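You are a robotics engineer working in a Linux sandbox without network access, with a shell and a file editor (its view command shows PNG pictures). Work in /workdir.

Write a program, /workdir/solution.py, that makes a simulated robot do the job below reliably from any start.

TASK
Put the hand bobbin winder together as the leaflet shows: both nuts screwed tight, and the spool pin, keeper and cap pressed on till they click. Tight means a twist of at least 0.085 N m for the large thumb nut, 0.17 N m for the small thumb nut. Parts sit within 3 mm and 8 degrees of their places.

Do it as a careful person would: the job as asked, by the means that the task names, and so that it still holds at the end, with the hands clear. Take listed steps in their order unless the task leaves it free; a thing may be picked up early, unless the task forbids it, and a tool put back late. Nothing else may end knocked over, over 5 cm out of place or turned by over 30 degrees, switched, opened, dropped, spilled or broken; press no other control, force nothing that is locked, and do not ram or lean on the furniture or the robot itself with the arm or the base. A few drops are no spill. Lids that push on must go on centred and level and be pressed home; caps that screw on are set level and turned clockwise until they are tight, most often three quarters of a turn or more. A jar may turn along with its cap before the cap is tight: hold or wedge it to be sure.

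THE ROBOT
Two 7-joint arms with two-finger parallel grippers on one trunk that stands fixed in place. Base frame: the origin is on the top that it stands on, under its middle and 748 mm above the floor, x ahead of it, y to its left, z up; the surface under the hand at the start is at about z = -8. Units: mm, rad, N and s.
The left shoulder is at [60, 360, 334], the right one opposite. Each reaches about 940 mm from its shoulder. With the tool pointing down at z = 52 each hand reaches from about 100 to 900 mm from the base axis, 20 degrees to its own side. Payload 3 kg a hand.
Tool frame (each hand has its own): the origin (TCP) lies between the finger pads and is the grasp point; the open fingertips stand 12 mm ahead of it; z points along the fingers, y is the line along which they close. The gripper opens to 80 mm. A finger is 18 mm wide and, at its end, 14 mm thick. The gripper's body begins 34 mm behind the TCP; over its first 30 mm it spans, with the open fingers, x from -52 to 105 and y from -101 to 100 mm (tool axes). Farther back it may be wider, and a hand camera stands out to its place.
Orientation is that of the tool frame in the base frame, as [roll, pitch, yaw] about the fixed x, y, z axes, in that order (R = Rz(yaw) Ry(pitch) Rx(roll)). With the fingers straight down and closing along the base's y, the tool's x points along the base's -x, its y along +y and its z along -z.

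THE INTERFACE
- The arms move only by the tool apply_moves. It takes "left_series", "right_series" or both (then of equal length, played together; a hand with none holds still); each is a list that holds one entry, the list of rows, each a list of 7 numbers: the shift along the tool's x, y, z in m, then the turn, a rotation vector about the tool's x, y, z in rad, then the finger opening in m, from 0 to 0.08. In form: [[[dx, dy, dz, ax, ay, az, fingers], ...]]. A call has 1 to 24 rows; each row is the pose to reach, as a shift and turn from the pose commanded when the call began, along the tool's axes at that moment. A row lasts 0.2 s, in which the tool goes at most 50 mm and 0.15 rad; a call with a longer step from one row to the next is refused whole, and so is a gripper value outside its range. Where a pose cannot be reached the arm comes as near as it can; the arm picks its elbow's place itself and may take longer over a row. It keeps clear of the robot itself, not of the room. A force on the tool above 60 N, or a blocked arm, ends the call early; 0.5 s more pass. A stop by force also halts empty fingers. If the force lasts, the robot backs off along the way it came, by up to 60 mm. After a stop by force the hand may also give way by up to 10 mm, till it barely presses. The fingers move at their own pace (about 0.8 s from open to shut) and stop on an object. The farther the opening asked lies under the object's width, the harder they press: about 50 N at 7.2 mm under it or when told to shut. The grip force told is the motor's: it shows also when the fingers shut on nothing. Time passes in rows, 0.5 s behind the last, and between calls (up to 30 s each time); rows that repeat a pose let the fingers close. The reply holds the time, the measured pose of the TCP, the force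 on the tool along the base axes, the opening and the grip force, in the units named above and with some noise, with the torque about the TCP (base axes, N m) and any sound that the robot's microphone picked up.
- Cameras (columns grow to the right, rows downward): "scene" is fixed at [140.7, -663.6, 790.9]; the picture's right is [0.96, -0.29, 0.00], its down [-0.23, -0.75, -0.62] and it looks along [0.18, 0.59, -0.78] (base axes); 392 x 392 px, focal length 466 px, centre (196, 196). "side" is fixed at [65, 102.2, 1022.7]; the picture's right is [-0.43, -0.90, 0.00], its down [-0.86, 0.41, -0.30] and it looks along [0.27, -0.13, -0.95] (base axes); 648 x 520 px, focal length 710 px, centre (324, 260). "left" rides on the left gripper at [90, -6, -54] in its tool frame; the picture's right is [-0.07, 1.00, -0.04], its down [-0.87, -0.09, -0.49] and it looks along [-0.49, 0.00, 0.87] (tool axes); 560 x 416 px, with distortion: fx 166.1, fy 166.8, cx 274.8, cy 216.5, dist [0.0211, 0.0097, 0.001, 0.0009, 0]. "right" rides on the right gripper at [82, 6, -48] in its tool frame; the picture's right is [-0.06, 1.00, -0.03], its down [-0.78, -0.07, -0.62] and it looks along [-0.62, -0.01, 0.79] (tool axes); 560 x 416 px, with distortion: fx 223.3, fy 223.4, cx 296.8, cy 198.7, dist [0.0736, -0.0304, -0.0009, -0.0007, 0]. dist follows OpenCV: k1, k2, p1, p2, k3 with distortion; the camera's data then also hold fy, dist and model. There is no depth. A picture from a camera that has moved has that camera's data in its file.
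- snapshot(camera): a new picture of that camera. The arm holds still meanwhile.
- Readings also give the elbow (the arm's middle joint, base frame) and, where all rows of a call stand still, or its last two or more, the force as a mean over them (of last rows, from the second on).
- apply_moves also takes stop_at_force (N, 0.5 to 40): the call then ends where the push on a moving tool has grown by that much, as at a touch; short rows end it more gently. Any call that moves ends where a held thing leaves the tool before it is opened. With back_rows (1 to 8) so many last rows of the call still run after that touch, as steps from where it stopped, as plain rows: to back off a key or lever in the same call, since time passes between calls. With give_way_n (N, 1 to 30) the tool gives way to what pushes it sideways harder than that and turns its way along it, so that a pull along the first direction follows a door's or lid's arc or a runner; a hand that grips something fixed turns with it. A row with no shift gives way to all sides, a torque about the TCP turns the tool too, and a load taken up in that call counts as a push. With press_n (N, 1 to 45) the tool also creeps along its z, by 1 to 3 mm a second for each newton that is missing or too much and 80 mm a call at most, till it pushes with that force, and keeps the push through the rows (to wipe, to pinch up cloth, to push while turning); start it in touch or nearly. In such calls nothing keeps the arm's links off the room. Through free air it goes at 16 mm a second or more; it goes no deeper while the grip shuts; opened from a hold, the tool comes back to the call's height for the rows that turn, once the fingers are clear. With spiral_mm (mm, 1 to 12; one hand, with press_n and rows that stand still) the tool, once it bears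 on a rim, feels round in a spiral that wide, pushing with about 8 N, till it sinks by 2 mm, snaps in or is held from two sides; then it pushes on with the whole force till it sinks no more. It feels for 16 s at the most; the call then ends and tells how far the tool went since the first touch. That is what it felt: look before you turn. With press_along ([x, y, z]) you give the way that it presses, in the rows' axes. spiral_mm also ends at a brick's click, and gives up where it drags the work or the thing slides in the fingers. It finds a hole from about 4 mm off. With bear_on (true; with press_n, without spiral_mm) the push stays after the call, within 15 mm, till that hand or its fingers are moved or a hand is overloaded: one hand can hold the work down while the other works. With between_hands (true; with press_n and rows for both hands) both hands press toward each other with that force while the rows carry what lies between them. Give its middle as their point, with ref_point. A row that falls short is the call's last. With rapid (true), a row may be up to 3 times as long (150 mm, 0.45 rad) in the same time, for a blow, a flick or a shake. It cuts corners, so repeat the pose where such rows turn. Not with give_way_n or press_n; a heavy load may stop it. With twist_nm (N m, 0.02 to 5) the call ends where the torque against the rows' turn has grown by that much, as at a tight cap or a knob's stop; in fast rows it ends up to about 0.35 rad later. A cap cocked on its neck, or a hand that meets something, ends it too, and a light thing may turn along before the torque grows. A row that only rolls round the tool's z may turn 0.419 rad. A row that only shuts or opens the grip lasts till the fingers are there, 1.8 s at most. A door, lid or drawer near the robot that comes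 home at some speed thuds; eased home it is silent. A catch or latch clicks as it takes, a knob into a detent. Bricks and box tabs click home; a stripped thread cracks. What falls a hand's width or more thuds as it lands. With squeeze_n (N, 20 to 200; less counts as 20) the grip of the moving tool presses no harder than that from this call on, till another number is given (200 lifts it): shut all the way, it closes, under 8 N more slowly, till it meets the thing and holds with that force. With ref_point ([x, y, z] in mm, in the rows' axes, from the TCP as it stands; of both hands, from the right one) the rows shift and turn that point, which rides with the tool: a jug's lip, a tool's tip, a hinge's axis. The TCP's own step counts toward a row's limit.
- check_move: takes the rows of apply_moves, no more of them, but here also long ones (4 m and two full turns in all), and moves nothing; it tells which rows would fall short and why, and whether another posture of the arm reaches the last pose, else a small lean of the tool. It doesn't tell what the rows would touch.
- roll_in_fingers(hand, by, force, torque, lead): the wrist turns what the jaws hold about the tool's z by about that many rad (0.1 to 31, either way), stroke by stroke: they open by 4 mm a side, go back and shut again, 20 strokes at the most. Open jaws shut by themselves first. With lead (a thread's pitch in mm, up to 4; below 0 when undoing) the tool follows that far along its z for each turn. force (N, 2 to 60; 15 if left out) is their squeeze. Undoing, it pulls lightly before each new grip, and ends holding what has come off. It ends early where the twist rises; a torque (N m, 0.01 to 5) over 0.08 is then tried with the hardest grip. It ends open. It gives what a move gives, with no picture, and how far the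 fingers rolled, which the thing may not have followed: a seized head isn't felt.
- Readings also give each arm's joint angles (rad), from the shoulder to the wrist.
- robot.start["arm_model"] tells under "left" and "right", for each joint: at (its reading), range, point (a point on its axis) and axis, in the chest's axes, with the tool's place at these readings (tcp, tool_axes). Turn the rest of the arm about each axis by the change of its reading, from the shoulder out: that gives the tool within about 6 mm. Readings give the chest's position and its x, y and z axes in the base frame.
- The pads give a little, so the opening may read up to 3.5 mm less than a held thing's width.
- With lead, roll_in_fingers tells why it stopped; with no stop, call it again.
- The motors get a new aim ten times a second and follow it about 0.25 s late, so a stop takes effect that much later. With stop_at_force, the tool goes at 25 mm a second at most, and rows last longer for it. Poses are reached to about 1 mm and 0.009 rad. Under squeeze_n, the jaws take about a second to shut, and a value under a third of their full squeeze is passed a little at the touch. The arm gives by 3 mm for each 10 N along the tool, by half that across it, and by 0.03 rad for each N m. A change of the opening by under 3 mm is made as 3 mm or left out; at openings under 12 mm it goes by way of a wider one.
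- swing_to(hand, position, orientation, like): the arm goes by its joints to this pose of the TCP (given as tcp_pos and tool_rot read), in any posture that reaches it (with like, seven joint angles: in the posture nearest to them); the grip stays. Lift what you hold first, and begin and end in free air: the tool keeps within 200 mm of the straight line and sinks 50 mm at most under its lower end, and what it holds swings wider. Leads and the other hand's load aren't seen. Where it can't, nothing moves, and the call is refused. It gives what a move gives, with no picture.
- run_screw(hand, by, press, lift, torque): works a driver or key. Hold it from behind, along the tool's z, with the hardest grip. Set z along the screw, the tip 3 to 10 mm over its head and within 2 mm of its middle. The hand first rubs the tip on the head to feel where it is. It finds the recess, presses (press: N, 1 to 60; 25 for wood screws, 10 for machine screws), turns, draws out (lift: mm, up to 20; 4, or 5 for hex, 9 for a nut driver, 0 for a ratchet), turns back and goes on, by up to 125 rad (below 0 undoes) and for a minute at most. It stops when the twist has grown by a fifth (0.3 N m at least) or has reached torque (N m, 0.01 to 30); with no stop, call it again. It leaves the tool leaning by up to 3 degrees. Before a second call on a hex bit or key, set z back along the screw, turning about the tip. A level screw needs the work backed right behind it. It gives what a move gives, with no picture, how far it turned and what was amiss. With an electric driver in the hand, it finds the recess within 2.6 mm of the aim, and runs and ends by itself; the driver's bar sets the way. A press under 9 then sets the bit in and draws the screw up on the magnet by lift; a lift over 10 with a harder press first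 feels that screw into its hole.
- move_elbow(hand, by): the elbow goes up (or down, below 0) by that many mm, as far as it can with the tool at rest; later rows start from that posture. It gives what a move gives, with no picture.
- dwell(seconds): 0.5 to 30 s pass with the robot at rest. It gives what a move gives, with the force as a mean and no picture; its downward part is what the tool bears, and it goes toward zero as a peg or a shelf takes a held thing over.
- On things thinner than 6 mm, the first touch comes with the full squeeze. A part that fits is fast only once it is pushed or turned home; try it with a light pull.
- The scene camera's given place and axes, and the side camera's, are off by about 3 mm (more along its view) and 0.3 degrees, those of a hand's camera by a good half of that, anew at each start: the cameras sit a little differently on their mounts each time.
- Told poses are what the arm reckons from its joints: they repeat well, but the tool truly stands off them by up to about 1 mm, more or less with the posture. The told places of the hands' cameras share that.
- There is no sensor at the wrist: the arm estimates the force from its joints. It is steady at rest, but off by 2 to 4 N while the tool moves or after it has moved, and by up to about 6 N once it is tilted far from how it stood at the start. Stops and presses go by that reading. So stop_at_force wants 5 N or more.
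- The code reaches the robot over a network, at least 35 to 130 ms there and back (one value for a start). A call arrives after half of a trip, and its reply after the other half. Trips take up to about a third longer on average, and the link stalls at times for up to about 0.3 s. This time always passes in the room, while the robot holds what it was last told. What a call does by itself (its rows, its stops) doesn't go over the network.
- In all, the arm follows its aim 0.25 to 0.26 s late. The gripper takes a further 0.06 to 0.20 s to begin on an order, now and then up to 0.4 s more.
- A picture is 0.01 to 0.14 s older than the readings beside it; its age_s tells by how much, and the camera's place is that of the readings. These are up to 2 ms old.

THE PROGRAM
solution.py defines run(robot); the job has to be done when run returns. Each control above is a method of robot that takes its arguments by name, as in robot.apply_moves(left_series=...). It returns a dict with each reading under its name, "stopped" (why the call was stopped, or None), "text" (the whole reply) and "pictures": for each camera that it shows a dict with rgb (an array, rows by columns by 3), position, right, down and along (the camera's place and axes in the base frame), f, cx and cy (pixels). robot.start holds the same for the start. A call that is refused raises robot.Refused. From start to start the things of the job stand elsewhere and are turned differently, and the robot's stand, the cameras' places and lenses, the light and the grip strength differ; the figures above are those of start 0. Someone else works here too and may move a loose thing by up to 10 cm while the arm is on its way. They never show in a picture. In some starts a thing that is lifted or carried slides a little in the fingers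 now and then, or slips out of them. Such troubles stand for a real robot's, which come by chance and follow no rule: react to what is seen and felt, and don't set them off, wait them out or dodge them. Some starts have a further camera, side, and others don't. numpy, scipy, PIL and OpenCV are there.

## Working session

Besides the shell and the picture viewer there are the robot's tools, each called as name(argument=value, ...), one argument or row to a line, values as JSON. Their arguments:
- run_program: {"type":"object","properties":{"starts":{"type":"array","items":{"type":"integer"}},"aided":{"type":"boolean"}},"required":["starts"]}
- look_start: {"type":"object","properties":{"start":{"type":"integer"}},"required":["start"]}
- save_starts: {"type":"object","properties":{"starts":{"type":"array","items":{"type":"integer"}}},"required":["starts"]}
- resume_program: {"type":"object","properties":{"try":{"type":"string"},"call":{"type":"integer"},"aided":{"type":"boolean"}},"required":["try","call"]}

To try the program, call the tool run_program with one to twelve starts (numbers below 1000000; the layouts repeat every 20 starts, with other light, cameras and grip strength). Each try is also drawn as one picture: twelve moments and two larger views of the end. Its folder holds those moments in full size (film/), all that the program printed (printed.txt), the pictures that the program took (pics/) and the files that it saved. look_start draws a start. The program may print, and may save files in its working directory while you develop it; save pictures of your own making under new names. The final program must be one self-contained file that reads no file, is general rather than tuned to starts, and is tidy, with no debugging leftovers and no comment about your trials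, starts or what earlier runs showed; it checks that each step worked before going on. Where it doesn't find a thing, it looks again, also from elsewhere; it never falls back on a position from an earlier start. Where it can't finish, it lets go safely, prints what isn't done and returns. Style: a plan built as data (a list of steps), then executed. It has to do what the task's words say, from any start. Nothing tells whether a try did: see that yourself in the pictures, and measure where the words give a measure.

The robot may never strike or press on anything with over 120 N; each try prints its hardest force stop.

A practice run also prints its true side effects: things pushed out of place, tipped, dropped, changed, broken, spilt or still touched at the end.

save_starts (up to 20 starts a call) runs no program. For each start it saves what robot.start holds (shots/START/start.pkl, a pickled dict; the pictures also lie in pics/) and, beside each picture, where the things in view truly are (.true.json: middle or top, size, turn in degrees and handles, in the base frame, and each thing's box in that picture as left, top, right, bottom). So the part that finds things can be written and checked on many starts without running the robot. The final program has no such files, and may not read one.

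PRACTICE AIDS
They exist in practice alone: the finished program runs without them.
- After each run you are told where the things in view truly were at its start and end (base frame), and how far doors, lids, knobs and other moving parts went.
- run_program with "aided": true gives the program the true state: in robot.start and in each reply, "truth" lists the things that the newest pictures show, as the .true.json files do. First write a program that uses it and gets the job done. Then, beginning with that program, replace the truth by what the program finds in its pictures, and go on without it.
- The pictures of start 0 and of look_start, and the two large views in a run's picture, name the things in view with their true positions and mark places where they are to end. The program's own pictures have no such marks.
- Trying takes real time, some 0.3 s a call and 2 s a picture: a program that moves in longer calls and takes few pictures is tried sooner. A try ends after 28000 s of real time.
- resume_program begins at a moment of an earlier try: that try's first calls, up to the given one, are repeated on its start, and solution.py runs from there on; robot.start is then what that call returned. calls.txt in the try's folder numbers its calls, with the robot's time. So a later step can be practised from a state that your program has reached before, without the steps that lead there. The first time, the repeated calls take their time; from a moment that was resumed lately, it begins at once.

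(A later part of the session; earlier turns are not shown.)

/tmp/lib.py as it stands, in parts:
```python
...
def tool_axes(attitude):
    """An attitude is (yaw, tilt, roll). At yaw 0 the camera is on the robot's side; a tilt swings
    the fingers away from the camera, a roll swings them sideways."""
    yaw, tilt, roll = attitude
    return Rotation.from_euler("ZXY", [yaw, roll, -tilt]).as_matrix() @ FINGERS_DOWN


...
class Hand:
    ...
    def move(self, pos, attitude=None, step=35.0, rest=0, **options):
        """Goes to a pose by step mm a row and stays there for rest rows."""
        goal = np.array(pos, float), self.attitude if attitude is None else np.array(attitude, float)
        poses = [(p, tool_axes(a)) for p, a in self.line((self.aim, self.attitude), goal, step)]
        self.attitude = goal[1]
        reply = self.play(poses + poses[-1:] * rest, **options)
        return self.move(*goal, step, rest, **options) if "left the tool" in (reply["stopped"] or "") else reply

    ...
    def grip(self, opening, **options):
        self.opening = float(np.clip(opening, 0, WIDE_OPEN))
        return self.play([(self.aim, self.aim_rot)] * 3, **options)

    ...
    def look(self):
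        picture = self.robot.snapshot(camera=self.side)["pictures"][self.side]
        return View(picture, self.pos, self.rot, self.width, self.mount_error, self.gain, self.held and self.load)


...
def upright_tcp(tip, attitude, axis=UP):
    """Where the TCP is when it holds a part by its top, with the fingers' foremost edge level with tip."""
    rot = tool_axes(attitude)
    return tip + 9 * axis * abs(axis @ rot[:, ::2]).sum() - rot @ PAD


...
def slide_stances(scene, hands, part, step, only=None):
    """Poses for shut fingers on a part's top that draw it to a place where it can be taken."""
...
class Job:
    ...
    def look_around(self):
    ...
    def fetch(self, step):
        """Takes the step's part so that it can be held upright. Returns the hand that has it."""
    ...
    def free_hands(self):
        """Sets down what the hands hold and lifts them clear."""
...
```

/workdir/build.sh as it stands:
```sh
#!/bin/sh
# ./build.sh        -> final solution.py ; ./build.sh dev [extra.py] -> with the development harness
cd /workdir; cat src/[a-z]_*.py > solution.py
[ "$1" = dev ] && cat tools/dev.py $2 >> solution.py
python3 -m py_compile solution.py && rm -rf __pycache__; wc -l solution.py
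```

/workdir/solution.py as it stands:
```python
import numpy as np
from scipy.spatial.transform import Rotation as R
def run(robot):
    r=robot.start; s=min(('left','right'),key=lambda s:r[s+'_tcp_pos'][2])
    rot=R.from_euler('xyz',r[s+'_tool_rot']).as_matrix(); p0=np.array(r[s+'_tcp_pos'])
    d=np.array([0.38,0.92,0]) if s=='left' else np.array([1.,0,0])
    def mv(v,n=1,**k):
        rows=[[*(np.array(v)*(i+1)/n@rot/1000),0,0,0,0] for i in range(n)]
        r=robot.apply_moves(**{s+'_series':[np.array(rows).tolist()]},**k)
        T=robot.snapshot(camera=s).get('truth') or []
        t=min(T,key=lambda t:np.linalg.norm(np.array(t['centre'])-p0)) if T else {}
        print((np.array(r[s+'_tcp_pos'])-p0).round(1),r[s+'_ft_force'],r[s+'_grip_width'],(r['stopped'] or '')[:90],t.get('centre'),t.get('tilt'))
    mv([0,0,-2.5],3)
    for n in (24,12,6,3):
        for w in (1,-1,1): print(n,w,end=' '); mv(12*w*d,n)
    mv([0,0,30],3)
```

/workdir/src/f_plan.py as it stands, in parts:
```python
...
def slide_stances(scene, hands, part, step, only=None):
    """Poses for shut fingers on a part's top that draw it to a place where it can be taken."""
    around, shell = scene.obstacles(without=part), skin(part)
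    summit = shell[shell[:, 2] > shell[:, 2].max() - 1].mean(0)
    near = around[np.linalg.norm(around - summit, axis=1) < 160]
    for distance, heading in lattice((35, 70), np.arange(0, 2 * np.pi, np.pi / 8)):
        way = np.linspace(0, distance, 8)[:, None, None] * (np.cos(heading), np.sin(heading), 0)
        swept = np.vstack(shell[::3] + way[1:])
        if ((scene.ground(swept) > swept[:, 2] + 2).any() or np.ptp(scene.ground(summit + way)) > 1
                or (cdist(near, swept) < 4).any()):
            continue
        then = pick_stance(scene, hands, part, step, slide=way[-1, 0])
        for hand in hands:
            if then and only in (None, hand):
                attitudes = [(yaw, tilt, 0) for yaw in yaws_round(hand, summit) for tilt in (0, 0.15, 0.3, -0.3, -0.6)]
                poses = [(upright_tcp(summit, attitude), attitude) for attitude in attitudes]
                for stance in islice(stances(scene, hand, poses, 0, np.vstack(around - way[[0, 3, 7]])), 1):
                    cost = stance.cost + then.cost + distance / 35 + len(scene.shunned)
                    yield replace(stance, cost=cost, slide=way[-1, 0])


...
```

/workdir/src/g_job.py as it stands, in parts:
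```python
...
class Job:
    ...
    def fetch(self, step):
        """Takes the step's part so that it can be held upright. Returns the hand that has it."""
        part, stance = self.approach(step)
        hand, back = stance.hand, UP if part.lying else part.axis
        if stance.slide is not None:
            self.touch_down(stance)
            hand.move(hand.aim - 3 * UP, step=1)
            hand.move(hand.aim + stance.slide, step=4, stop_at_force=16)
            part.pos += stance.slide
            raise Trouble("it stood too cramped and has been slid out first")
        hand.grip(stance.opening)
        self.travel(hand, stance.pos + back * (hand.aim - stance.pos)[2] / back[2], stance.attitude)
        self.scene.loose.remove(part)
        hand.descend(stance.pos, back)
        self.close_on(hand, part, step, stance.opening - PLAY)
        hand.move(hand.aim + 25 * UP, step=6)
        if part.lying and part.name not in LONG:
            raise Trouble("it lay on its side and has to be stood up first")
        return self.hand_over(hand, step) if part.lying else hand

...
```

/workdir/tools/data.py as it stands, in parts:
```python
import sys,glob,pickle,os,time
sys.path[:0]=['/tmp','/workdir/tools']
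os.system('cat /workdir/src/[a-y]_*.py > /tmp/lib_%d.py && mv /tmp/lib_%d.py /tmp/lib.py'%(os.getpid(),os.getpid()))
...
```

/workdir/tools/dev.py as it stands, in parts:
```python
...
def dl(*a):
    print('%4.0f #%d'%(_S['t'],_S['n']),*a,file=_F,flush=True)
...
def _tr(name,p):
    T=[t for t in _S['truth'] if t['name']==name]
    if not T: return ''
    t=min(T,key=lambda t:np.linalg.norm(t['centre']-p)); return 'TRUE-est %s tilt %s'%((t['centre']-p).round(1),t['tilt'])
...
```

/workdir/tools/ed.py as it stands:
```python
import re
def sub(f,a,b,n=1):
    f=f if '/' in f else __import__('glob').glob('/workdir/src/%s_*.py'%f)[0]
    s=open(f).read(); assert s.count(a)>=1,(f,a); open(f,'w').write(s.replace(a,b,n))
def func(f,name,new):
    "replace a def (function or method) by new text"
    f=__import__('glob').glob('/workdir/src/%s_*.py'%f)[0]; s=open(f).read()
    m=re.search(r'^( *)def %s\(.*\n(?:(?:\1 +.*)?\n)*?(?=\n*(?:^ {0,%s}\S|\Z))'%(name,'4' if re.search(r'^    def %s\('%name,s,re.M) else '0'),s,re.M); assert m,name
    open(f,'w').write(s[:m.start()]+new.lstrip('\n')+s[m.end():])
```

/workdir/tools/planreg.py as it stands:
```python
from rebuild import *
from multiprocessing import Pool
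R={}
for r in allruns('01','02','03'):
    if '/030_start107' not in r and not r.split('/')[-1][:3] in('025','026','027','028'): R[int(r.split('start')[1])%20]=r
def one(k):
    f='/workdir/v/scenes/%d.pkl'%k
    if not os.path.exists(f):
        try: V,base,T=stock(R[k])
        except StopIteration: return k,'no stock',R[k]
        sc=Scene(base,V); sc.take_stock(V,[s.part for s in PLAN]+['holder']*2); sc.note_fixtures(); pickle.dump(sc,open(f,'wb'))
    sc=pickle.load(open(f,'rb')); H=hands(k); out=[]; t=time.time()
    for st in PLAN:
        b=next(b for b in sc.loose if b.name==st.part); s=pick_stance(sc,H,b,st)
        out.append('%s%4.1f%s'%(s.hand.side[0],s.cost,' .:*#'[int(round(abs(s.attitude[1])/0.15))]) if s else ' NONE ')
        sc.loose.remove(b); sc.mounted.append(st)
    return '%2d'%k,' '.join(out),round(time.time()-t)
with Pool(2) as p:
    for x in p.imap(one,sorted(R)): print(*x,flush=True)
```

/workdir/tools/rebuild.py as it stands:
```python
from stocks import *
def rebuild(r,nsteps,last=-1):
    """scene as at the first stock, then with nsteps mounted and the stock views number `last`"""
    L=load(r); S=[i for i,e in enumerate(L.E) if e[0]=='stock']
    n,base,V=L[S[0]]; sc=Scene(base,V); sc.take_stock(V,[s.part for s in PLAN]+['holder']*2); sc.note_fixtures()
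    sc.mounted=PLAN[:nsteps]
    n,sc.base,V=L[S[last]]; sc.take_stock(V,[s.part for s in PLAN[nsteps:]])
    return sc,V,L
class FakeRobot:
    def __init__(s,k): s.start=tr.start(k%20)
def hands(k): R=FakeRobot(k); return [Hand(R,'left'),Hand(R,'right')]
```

resume_program(
  try="052_start175",
  call=74,
  aided=true,
)

```text
start 175: the program ran to its end; ended at 173 s after 28 calls; force stops 0; side effects: none; picture: runs/054_start175/film.png
truly, at the start (base frame, mm): crank wheel middle [392.0, -269.0, 19.0], turned -161.0 degrees; drive spindle middle [445.0, -103.0, 32.0], turned 2.0 degrees; long-arm bobbin middle [249.0, -319.0, 6.0], turned -135.0 degrees; tension disc middle [349.0, 196.0, 15.0], turned -105.0 degrees; tension disc middle [355.0, 262.0, 15.0], turned 94.0 degrees; tension spring middle [297.0, -388.0, 9.0], turned 91.0 degrees; large spool middle [458.0, 26.0, 30.0], turned 22.0 degrees; large thumb nut middle [236.0, -387.0, 8.0], turned -128.0 degrees; bobbin keeper middle [343.0, 308.0, 8.0], turned -173.0 degrees; small thumb nut middle [526.0, 177.0, -1.0], turned 175.0 degrees; spool pin middle [425.0, 241.0, 13.0], turned 34.0 degrees; spool cap middle [427.0, -409.0, 9.0], turned -16.0 degrees; bobbin winder leaflet middle [599.0, -73.0, 125.0], turned -95.0 degrees; project board middle [326.0, -47.0, 6.0], turned -95.0 degrees; winder base middle [293.0, -44.0, 38.0], turned -95.0 degrees
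truly, at the end (base frame, mm): crank wheel middle [392.0, -269.0, 19.0], turned -161.0 degrees; drive spindle middle [445.0, -103.0, 32.0], turned 2.0 degrees; long-arm bobbin middle [249.0, -319.0, 6.0], turned -135.0 degrees; tension disc middle [349.0, 196.0, 15.0], turned -105.0 degrees; tension disc middle [355.0, 262.0, 15.0], turned 94.0 degrees; tension spring middle [297.0, -388.0, 9.0], turned 91.0 degrees; large spool middle [458.0, 26.0, 30.0], turned 22.0 degrees; large thumb nut middle [236.0, -387.0, 8.0], turned -128.0 degrees; bobbin keeper middle [343.0, 308.0, 8.0], turned -173.0 degrees; small thumb nut middle [535.0, 176.0, -1.0], turned 175.0 degrees; spool pin middle [425.0, 241.0, 13.0], turned 34.0 degrees; spool cap middle [427.0, -409.0, 9.0], turned -16.0 degrees; bobbin winder leaflet middle [599.0, -73.0, 125.0], turned -95.0 degrees; project board middle [326.0, -47.0, 6.0], turned -95.0 degrees; winder base middle [293.0, -44.0, 38.0], turned -95.0 degrees
[ 0.2  0.  -0.4] [-0.7, -0.4, 5.7] 0.0  [527.0, 177.0, -1.0] 0
24 1 [ 5.3 10.3 -1.7] [0.3, -2.2, 4.2] 0.0  [533.0, 182.0, 0.0] 17
24 -1 [ 0.8  0.8 -1.8] [3.0, 0.4, 4.4] 0.0  [529.0, 173.0, 0.0] 17
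24 1 [ 5.  10.1 -2.4] [0.1, -2.3, 4.8] 0.0  [533.0, 181.0, 0.0] 17
12 1 [ 9.5 21.3 -3. ] [0.8, -0.9, -0.1] 0.0  [536.0, 181.0, -1.0] 0
12 -1 [ 4.5 10.4 -2.3] [1.5, -0.8, 1.6] 0.0  [535.0, 176.0, -1.0] 0
12 1 [ 9.3 22.  -3.3] [1.4, -0.3, 0.4] 0.0  [535.0, 176.0, -1.0] 0
6 1 [14.8 33.  -3.4] [1.0, 0.0, 0.3] 0.0  [535.0, 176.0, -1.0] 0
6 -1 [ 9.8 21.8 -3.2] [1.1, -0.2, -0.3] 0.0  [535.0, 176.0, -1.0] 0
6 1 [14.  32.4 -3.4] [0.9, -1.3, 0.2] 0.0  [535.0, 176.0, -1.0] 0
3 1 [19.5 43.8 -3.1] [0.7, -1.2, -0.6] 0.0  [535.0, 176.0, -1.0] 0
3 -1 [14.3 32.6 -3.2] [1.2, -0.1, -0.2] 0.0  [535.0, 176.0, -1.0] 0
3 1 [18.9 43.6 -3.1] [0.7, -1.3, -0.3] 0.0  [535.0, 176.0, -1.0] 0
[18.6 44.  27.9] [1.7, -1.0, -0.5] 0.0  [535.0, 176.0, -1.0] 0
```

resume_program(
  try="052_start181",
  call=140,
  aided=true,
)

```text
start 181: the program ran to its end; ended at 343 s after 28 calls; force stops 0; side effects: none; picture: runs/055_start181/film.png
truly, at the start (base frame, mm): crank wheel middle [388.0, -160.0, 22.0], turned -123.0 degrees; drive spindle middle [441.0, -33.0, 36.0], turned 71.0 degrees; long-arm bobbin middle [291.0, -308.0, 10.0], turned -60.0 degrees; tension disc middle [308.0, 297.0, 19.0], turned 102.0 degrees; tension disc middle [305.0, 362.0, 19.0], turned -69.0 degrees; tension spring middle [429.0, 345.0, 13.0], turned 110.0 degrees; large spool middle [427.0, 208.0, 34.0], turned 139.0 degrees; large thumb nut middle [306.0, -142.0, 12.0], turned -10.0 degrees; bobbin keeper middle [496.0, -317.0, 3.0], turned 2.0 degrees; small thumb nut middle [416.0, 403.0, 12.0], turned -81.0 degrees; spool pin middle [331.0, 469.0, 13.0], turned 82.0 degrees; spool cap middle [346.0, -308.0, 13.0], turned -11.0 degrees; bobbin winder leaflet middle [580.0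, 117.0, 128.0], turned -88.0 degrees; project board middle [318.0, 56.0, 9.0], turned -88.0 degrees; winder base middle [286.0, 55.0, 41.0], turned -88.0 degrees
truly, at the end (base frame, mm): crank wheel middle [388.0, -160.0, 22.0], turned -123.0 degrees; drive spindle middle [441.0, -33.0, 36.0], turned 71.0 degrees; long-arm bobbin middle [279.0, -280.0, 10.0], turned -60.0 degrees; tension disc middle [308.0, 297.0, 19.0], turned 102.0 degrees; tension disc middle [305.0, 362.0, 19.0], turned -69.0 degrees; tension spring middle [430.0, 345.0, 13.0], turned 110.0 degrees; large spool middle [427.0, 208.0, 34.0], turned 139.0 degrees; large thumb nut middle [281.0, -133.0, 12.0], turned -10.0 degrees; bobbin keeper middle [532.0, -316.0, 3.0], turned 3.0 degrees; small thumb nut middle [448.0, 404.0, 12.0], turned -81.0 degrees; spool pin middle [329.0, 470.0, 13.0], turned 112.0 degrees; spool cap middle [346.0, -308.0, 13.0], turned -11.0 degrees; bobbin winder leaflet middle [580.0, 117.0, 128.0], turned -88.0 degrees; project board middle [318.0, 56.0, 9.0], turned -88.0 degrees
[ 0.  -0.1 -0.2] [-2.7, -0.5, 6.8] 0.0  [496.0, -317.0, 3.0] 0
24 1 [11.4  0.4 -0.5] [-2.3, 0.4, 6.5] 0.0  [504.0, -317.0, 3.0] 0
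24 -1 [ 2.6  0.7 -0.3] [5.6, -0.3, 6.0] 0.0  [495.0, -316.0, 3.0] 0
24 1 [11.5  0.3 -0.3] [-3.5, -0.6, 6.5] 0.0  [502.0, -317.0, 3.0] 0
12 1 [22.7  0.5 -0.4] [-3.6, 0.9, 8.2] 0.0  [513.0, -317.0, 3.0] 0
12 -1 [14.1  0.1 -0.2] [4.6, 1.2, 8.0] 0.0  [505.0, -317.0, 3.0] 0
12 1 [22.9  0.4 -0.2] [-3.4, -0.8, 9.2] 0.0  [513.0, -317.0, 3.0] 0
6 1 [34.8  0.2 -0.4] [-3.9, 0.7, 8.2] 0.0  [525.0, -317.0, 3.0] 0
6 -1 [25.9  0.  -0.1] [5.1, -0.1, 7.2] 0.0  [516.0, -317.0, 3.0] 0
6 1 [35.9 -0.1 -0.8] [-9.7, -1.4, 25.9] 0.0  [525.0, -317.0, 3.0] 0
3 1 [47.7  0.5 -0.4] [-2.0, -0.6, 7.5] 0.0  [533.0, -316.0, 3.0] 0
3 -1 [38.2  0.3 -0.3] [5.5, 0.6, 6.3] 0.0  [526.0, -316.0, 3.0] 0
3 1 [47.5  0.6 -0.7] [-4.5, 0.9, 8.0] 0.0  [532.0, -316.0, 3.0] 0
[48.  -0.2 26.9] [0.5, 0.5, -0.5] 0.0  [532.0, -316.0, 3.0] 0
```

```bash
cd /workdir && python3 - <<'E'
import sys; sys.path.insert(0,'/workdir/tools')
from ed import *
sub('g','''            hand.move(hand.aim + stance.slide, step=4, stop_at_force=16)
''','''            hand.move(hand.aim + stance.slide, step=0.7, stop_at_force=20)
''')
sub('f','''                poses = [(upright_tcp(summit, attitude), attitude) for attitude in attitudes]
''','''                poses = [(summit - tool_axes(each) @ (8 * np.sign(each[1]), 0, 12), each) for each in attitudes]
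''')
E
cat > tools/x_slide.py <<'E'

def _run(robot):
    job=Job(robot,PLAN); job.look_around(); sc=job.scene
    global next_stance
    ns=next_stance
    for i in (8,1,4,11,7):
        st=PLAN[i]; dl('STEP',st.part); job.sweeps=[0]
        next_stance=lambda *a,**k:min(slide_stances(*a,**k),key=lambda s:s.cost,default=None)
        try: job.fetch(st)
        except job.mishaps as e:
            h=min(job.hands,key=lambda h:h.pos[2]); part=next(b for b in sc.loose if b.name==st.part)
            h.move(h.aim+70*UP,step=10); h.grip(80); h.look()
            dl('SLID',st.part,h.side,h.attitude,str(e)[:14],_tr(st.part,part.middle))
        job.free_hands()
E
./build.sh dev tools/x_slide.py
```

```text
1876 solution.py
```

run_program(
  starts=[175,181,183,195],
  aided=true,
)

```text
start 175: the program ran to its end; ended at 429 s after 181 calls; force stops 0; side effects: none; picture: runs/056_start175/film.png
truly, at the start (base frame, mm): crank wheel middle [392.0, -269.0, 19.0], turned -161.0 degrees; drive spindle middle [445.0, -103.0, 32.0], turned 2.0 degrees; long-arm bobbin middle [249.0, -319.0, 6.0], turned -135.0 degrees; tension disc middle [349.0, 196.0, 15.0], turned -105.0 degrees; tension disc middle [355.0, 262.0, 15.0], turned 94.0 degrees; tension spring middle [297.0, -388.0, 9.0], turned 91.0 degrees; large spool middle [458.0, 26.0, 30.0], turned 22.0 degrees; large thumb nut middle [236.0, -387.0, 8.0], turned -128.0 degrees; bobbin keeper middle [343.0, 308.0, 8.0], turned -173.0 degrees; small thumb nut middle [526.0, 177.0, -1.0], turned 175.0 degrees; spool pin middle [425.0, 241.0, 13.0], turned 34.0 degrees; spool cap middle [427.0, -409.0, 9.0], turned -16.0 degrees; bobbin winder leaflet middle [599.0, -73.0, 125.0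], turned -95.0 degrees; project board middle [326.0, -47.0, 6.0], turned -95.0 degrees; winder base middle [293.0, -44.0, 38.0], turned -95.0 degrees
truly, at the end (base frame, mm): crank wheel middle [393.0, -269.0, 19.0], turned -161.0 degrees; drive spindle middle [445.0, -102.0, 32.0], turned 2.0 degrees; long-arm bobbin middle [250.0, -319.0, 6.0], turned -135.0 degrees; tension disc middle [349.0, 197.0, 15.0], turned -105.0 degrees; tension disc middle [356.0, 262.0, 15.0], turned 94.0 degrees; tension spring middle [320.0, -363.0, 9.0], turned 91.0 degrees; large spool middle [459.0, 27.0, 30.0], turned 22.0 degrees; large thumb nut middle [266.0, -374.0, 8.0], turned -128.0 degrees; bobbin keeper middle [345.0, 303.0, 9.0], turned -58.0 degrees; small thumb nut middle [540.0, 207.0, -1.0], turned 175.0 degrees; spool pin middle [428.0, 239.0, 14.0], turned -16.0 degrees; spool cap middle [441.0, -378.0, 9.0], turned -16.0 degrees
confirmed 0 real 523 cpu 117 mem 257

start 181: the program ran to its end; ended at 426 s after 178 calls; force stops 0; side effects: none; picture: runs/056_start181/film.png
truly, at the start (base frame, mm): crank wheel middle [388.0, -160.0, 22.0], turned -123.0 degrees; drive spindle middle [441.0, -33.0, 36.0], turned 71.0 degrees; long-arm bobbin middle [291.0, -308.0, 10.0], turned -60.0 degrees; tension disc middle [308.0, 297.0, 19.0], turned 102.0 degrees; tension disc middle [305.0, 362.0, 19.0], turned -69.0 degrees; tension spring middle [429.0, 345.0, 13.0], turned 110.0 degrees; large spool middle [427.0, 208.0, 34.0], turned 139.0 degrees; large thumb nut middle [306.0, -142.0, 12.0], turned -10.0 degrees; bobbin keeper middle [496.0, -317.0, 3.0], turned 2.0 degrees; small thumb nut middle [416.0, 403.0, 12.0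], turned -81.0 degrees; spool pin middle [331.0, 469.0, 13.0], turned 82.0 degrees; spool cap middle [346.0, -308.0, 13.0], turned -11.0 degrees; bobbin winder leaflet middle [580.0, 117.0, 128.0], turned -88.0 degrees; project board middle [318.0, 56.0, 9.0], turned -88.0 degrees; winder base middle [286.0, 55.0, 41.0], turned -88.0 degrees
truly, at the end (base frame, mm): crank wheel middle [388.0, -160.0, 22.0], turned -123.0 degrees; drive spindle middle [441.0, -33.0, 36.0], turned 71.0 degrees; long-arm bobbin middle [291.0, -308.0, 10.0], turned -60.0 degrees; tension disc middle [308.0, 297.0, 19.0], turned 102.0 degrees; tension disc middle [306.0, 362.0, 19.0], turned -69.0 degrees; tension spring middle [401.0, 358.0, 13.0], turned 110.0 degrees; large spool middle [428.0, 208.0, 34.0], turned 139.0 degrees; large thumb nut middle [275.0, -129.0, 12.0], turned -10.0 degrees; bobbin keeper middle [530.0, -317.0, 3.0], turned 3.0 degrees; small thumb nut middle [446.0, 403.0, 12.0], turned -81.0 degrees; spool pin middle [333.0, 469.0, 13.0], turned 53.0 degrees; spool cap middle [378.0, -309.0, 13.0], turned -11.0 degrees; laundry tub middle [556.0, -840.0, 33.0], turned -84.0 degrees
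confirmed 0 real 564 cpu 127 mem 258

start 183: the program ran to its end; ended at 409 s after 186 calls; force stops 0; side effects: none; picture: runs/056_start183/film.png
truly, at the start (base frame, mm): crank wheel middle [396.0, -235.0, 28.0], turned -110.0 degrees; drive spindle middle [400.0, 64.0, 42.0], turned -28.0 degrees; long-arm bobbin middle [293.0, 361.0, 15.0], turned 29.0 degrees; tension disc middle [333.0, 253.0, 24.0], turned -84.0 degrees; tension disc middle [333.0, 321.0, 24.0], turned -83.0 degrees; tension spring middle [278.0, 192.0, 17.0], turned 71.0 degrees; large spool middle [470.0, 1.0, 40.0], turned -23.0 degrees; large thumb nut middle [502.0, -258.0, 7.0], turned 18.0 degrees; bobbin keeper middle [497.0, -303.0, 7.0], turned 105.0 degrees; small thumb nut middle [286.0, -172.0, 16.0], turned 51.0 degrees; spool pin middle [472.0, 371.0, 16.0], turned -174.0 degrees; spool cap middle [342.0, -365.0, 18.0], turned -14.0 degrees; bobbin winder leaflet middle [605.0, -1.0, 133.0], turned -91.0 degrees; project board middle [330.0, 2.0, 14.0], turned -91.0 degrees; winder base middle [296.0, 3.0, 47.0], turned -91.0 degrees
truly, at the end (base frame, mm): crank wheel middle [396.0, -235.0, 28.0], turned -110.0 degrees; drive spindle middle [400.0, 64.0, 42.0], turned -28.0 degrees; long-arm bobbin middle [293.0, 361.0, 15.0], turned 29.0 degrees; tension disc middle [333.0, 253.0, 24.0], turned -84.0 degrees; tension disc middle [333.0, 321.0, 24.0], turned -83.0 degrees; tension spring middle [280.0, 163.0, 17.0], turned 71.0 degrees; large spool middle [470.0, 1.0, 40.0], turned -23.0 degrees; large thumb nut middle [527.0, -282.0, 7.0], turned 18.0 degrees; bobbin keeper middle [519.0, -326.0, 7.0], turned 105.0 degrees;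 small thumb nut middle [276.0, -170.0, 16.0], turned 59.0 degrees; spool pin middle [470.0, 383.0, 16.0], turned 107.0 degrees; spool cap middle [329.0, -332.0, 18.0], turned -14.0 degrees; laundry tub middle [521.0, -905.0, 38.0], turned -87.0 degrees
confirmed 0 real 452 cpu 79 mem 257

start 195: the program ran to its end; ended at 426 s after 178 calls; force stops 1, the hardest at 60 N; side effects: none; picture: runs/056_start195/film.png
truly, at the start (base frame, mm): crank wheel middle [392.0, -269.0, 19.0], turned -161.0 degrees; drive spindle middle [445.0, -103.0, 32.0], turned 2.0 degrees; long-arm bobbin middle [249.0, -319.0, 6.0], turned -135.0 degrees; tension disc middle [349.0, 196.0, 15.0], turned -105.0 degrees; tension disc middle [355.0, 262.0, 15.0], turned 94.0 degrees; tension spring middle [297.0, -388.0, 9.0], turned 91.0 degrees; large spool middle [458.0, 26.0, 30.0], turned 22.0 degrees; large thumb nut middle [236.0, -387.0, 8.0], turned -128.0 degrees; bobbin keeper middle [343.0, 308.0, 8.0], turned -173.0 degrees; small thumb nut middle [526.0, 177.0, -1.0], turned 175.0 degrees; spool pin middle [426.0, 241.0, 13.0], turned 34.0 degrees; spool cap middle [427.0, -409.0, 9.0], turned -16.0 degrees; bobbin winder leaflet middle [599.0, -73.0, 125.0], turned -95.0 degrees; winder base middle [293.0, -44.0, 38.0], turned -95.0 degrees; project board middle [326.0, -47.0, 6.0], turned -95.0 degrees
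truly, at the end (base frame, mm): crank wheel middle [392.0, -269.0, 19.0], turned -161.0 degrees; drive spindle middle [445.0, -103.0, 32.0], turned 2.0 degrees; long-arm bobbin middle [249.0, -319.0, 6.0], turned -135.0 degrees; tension disc middle [349.0, 196.0, 15.0], turned -105.0 degrees; tension disc middle [355.0, 262.0, 15.0], turned 94.0 degrees; tension spring middle [310.0, -356.0, 9.0], turned 91.0 degrees; large spool middle [458.0, 26.0, 30.0], turned 22.0 degrees; large thumb nut middle [267.0, -374.0, 8.0], turned -128.0 degrees; bobbin keeper middle [377.0, 309.0, 8.0], turned -173.0 degrees; small thumb nut middle [532.0, 187.0, -1.0], turned 174.0 degrees; spool pin middle [428.0, 239.0, 14.0], turned -16.0 degrees; spool cap middle [441.0, -376.0, 9.0], turned -16.0 degrees
confirmed 0 real 528 cpu 117 mem 257
```

```bash
cd /workdir && grep -h "SLID" runs/056*/dev.txt | sed 's/  */ /g; s/it stood too c//'| cut -c1-130; for x in "195 small" "183 small" "175 bobbin"; do set -- $x; sed -n "/STEP $2/,/SLID/p" runs/056_start$1/dev.txt | grep -v swing_to | sed 's/  */ /g' | cut -c1-190; done
```

```text
 150 #81 SLID small thumb nut left [-1.16 0.3 0. ]  TRUE-est [ 0.1 -2.7 -0. ] tilt 0
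 213 #104 SLID large thumb nut left [-3.13 0. -0. ]  TRUE-est [-1.7 -0.1 0.3] tilt 0
 277 #129 SLID bobbin keeper right [ 1.96 -0. -0.01]  TRUE-est [-33.2 -4.8 1.2] tilt 90
 342 #153 SLID spool cap right [ 0.65 -0. 0. ]  TRUE-est [ 0.2 -1.6 -0.3] tilt 0
 422 #174 SLID tension spring right [-0.53 -0.59 0. ]  TRUE-est [-1.6 -0.2 0.4] tilt 0
 174 #80 SLID small thumb nut left [-0.66 -0. 0. ]  TRUE-est [-4.7 -0.2 2. ] tilt 0
 230 #103 SLID large thumb nut left [-1.9 0. 0.01]  TRUE-est [0.6 0. 1.9] tilt 0
 286 #126 SLID bobbin keeper right [0.88 0. 0. ]  TRUE-est [-1.1 0.2 0.8] tilt 0
 344 #150 SLID spool cap left [-1.95 -0. -0. ]  TRUE-est [-3.3 -0.7 1.4] tilt 0
 418 #174 SLID tension spring left [-0.82 -0.01 -0. ]  TRUE-est [ 3.7 -0.3 2. ] tilt 0
 162 #84 SLID small thumb nut left [-2.35 -0. 0. ]  TRUE-est [25.3 1.6 -1.4] tilt 0
 214 #108 SLID large thumb nut right [1.01 0. 0. ]  TRUE-est [-0.2 -0.2 0.5] tilt 0
 262 #130 SLID bobbin keeper right [0.92 0. 0. ]  TRUE-est [-2.8 1.8 0.5] tilt 0
 329 #154 SLID spool cap left [-1.98 -0. -0. ]  TRUE-est [ 1. 0.8 -0.4] tilt 0
 397 #181 SLID tension spring right [ 2.18 -0.01 0. ]  TRUE-est [2.4 5.7 0.1] tilt 0
 145 #79 SLID small thumb nut left [-1.16 0.3 -0. ]  TRUE-est [ -8.2 -22.4 0.4] tilt 0
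 210 #101 SLID large thumb nut left [-3.13 -0.01 0. ]  TRUE-est [-0.6 0.2 -0. ] tilt 0
 276 #126 SLID bobbin keeper right [1.95 0.01 0. ]  TRUE-est [-0.5 0.4 0.3] tilt 0
 346 #150 SLID spool cap right [ 0.66 -0. -0. ]  TRUE-est [ 0.3 -0.1 -0.4] tilt 0
 418 #171 SLID tension spring right [-0.34 -0.6 -0. ]  TRUE-est [ 0.1 -0.8 0.4] tilt 0
 95 #64 STEP small thumb nut
 124 #71 follow 3 small thumb nut [526.85 177.87 -1.26] [-0.07 -0.85 -0.16] ax [0. 0. 1.] q 0.77 TRUE-est [-0.8 -0. 0.4] tilt 0
 124 #71 stance left [528.41 173.26 18.97] [-1.16 0.3 0. ] cost 4.6
 134 #74 apply_moves left [527.9, 173.6, 19.8] F [-0.6, -0.6, 0.0] M 0.07 w 0.0 stopped by force
 141 #76 apply_moves left [534.2, 188.1, 19.8] F [0.2, -0.1, 0.7] M 0.05 w 0.0 stopped in row 24 (left hand): the force on the tool passed its limit at 60 N (the readings are from after the 
 145 #79 SLID small thumb nut left [-1.16 0.3 -0. ] it stood too c TRUE-est [ -8.2 -22.4 0.4] tilt 0
 94 #64 STEP small thumb nut
 133 #74 follow 3 small thumb nut [ 286.07 -171.39 16.3 ] [-0.41 -0.24 1.08] ax [0. 0. 1.] q 0.86 TRUE-est [ 0.3 -0.4 -1.4] tilt 0
 133 #74 stance left [ 285.67 -171.64 36.12] [-2.35 0. 0. ] cost 3.1
 146 #77 apply_moves left [286.3, -171.9, 35.2] F [-1.2, 2.0, -1.5] M 0.1 w 0.0 stopped by force
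 162 #84 SLID small thumb nut left [-2.35 -0. 0. ] it stood too c TRUE-est [25.3 1.6 -1.4] tilt 0
 226 #109 STEP bobbin keeper
 248 #119 follow 5 bobbin keeper [343.34 308.01 8.1 ] [-0.14 -0.25 -0.35] ax [0. 0. 1.] q 0.95 TRUE-est [-0.2 0.2 0.2] tilt 0
 248 #119 stance right [343.21 307.76 26.45] [1.96 0. 0. ] cost 4.3
 260 #122 apply_moves right [343.9, 308.1, 27.2] F [-0.8, 3.6, 0.7] M -0.04 w 0.0 stopped by force
 277 #129 SLID bobbin keeper right [ 1.96 -0. -0.01] it stood too c TRUE-est [-33.2 -4.8 1.2] tilt 90
```

```bash
cd /workdir && for d in runs/047* runs/049* runs/050*; do awk -v d=$d '/STEP/{s=$4" "$5} /  stance/{c=$NF; if(c>5.0) printf "%s %s %s; ", substr(d,6), s, c}' $d/dev.txt; done; echo; ./py < tools/planreg.py 2>&1 | tail -25 | cut -c1-220
```

```text
050_start175 small thumb 7.8; 050_start175 small thumb 9.4; 
 0 r 1.3  l 3.9. l 1.8  r 2.2  l 1.3  l 3.1  l 2.8  r 2.9. l 1.7  l 3.7  l 1.4  r 1.3  5
 1 r 1.3  l 1.3  r 1.8  l 2.2  r 1.4  r 4.5. r 4.7: r 4.2. l 3.0. l 2.4  l 1.4  l 2.2  6
 2 r 1.3  l 2.3  r 1.8  l 1.4  l 1.9  l 3.3. l 3.2. r 3.0. r 1.3  r 1.7  l 1.3  r 1.5  4
 3 r 1.3  r 4.9: r 1.6  r 2.4  r 1.5  r 4.1. r 4.3  r 3.2. l 2.0  l 1.1  r 1.4  l 2.4  4
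 4 r 1.4  l 1.4  l 1.6  l 1.9  l 1.3  l 3.1. l 1.9  r 3.1. l 1.4  r 1.6  l 1.4  r 1.5  2
 5 r 1.3  r 3.2. l 1.8  l 1.4  r 1.3  l 3.0. l 2.3  l 3.3. r 1.3  l 0.7  r 1.3  r 1.3  4
 6 r 1.4  r 1.3  l 1.8  r 1.4  r 2.0  l 3.8. l 2.7  r 2.9. l 1.4  l 0.8  l 1.4  l 2.3  3
 7 r 1.3  l 3.1  l 1.6  r 1.3  l 3.9. l 3.0. l 1.9  r 2.8  l 1.3  r 1.5  r 1.5  r 3.3. 5
 8 r 1.3  l 3.7  l 2.4  r 1.4  l 2.4  r 4.4. r 4.1. r 4.2. r 1.8  l 1.7. l 1.3  r 2.6  4
 9 r 1.3  r 2.9. r 1.6  r 1.4  l 1.4  l 3.2. r 4.1: r 3.0. r 1.7  r 2.0  l 1.4  r 1.3  5
10 r 1.3  r 1.3  l 1.8  r 1.9  l 2.0  l 3.1. l 3.2. l 2.0  r 1.3  l 0.7  l 1.3  r 1.3  3
11 r 1.3  r 1.3  l 1.7  l 1.5  r 1.3  l 3.4. l 2.5  l 2.6  l 3.2  l 0.7  l 1.4  l 2.3  4
12 r 1.3  l 2.1  r 1.7  l 4.2* r 1.3  r 4.4. r 4.7. r 3.2. r 1.3  l 4.3  l 1.4  l 1.4  5
13 r 1.4  l 2.1  l 1.9  l 1.5  r 1.3  l 3.7. l 2.7  l 2.1  r 1.4  l 0.7  l 1.3  r 1.6  3
14 r 1.3  l 2.0  r 1.7  r 1.6  r 1.3  l 3.1. l 3.6. r 3.3. r 1.9  l 1.3  l 1.4  r 3.5: 3
15 r 1.3  l 2.5  r 2.2  l 2.1  r 2.2  l 3.1. l 3.2. l 3.9. l 4.5. l 1.2  l 1.4  r 1.3  4
16 r 1.3  l 1.6  r 1.7  r 2.0  l 1.3  l 4.6* l 3.9. r 3.0. l 2.2  l 0.9  l 1.4  r 1.3  2
17 r 1.3  r 1.3  l 1.8  l 1.4  l 1.7  l 4.4: l 3.0  l 2.1  l 2.2  l 2.1  l 1.3  l 1.6  3
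18 r 1.3  r 3.7. l 1.8  l 1.4  r 3.5. l 3.0  l 2.0  l 1.7  r 1.3  l 1.2  l 1.3  l 2.0  2
19 r 1.4  r 1.3  r 2.0  r 2.0  l 1.4  l 3.1. l 2.8  r 2.7  l 2.0  l 1.6  l 1.4  r 3.6: 3
```

```bash
cd /workdir
rm -rf old/src_056; cp -r src old/src_056; ./build.sh dev; du -sh runs; df -h /workdir | tail -1
```

```text
1862 solution.py
11G	runs
/dev/vda        252G   13G   69G  15% /
```

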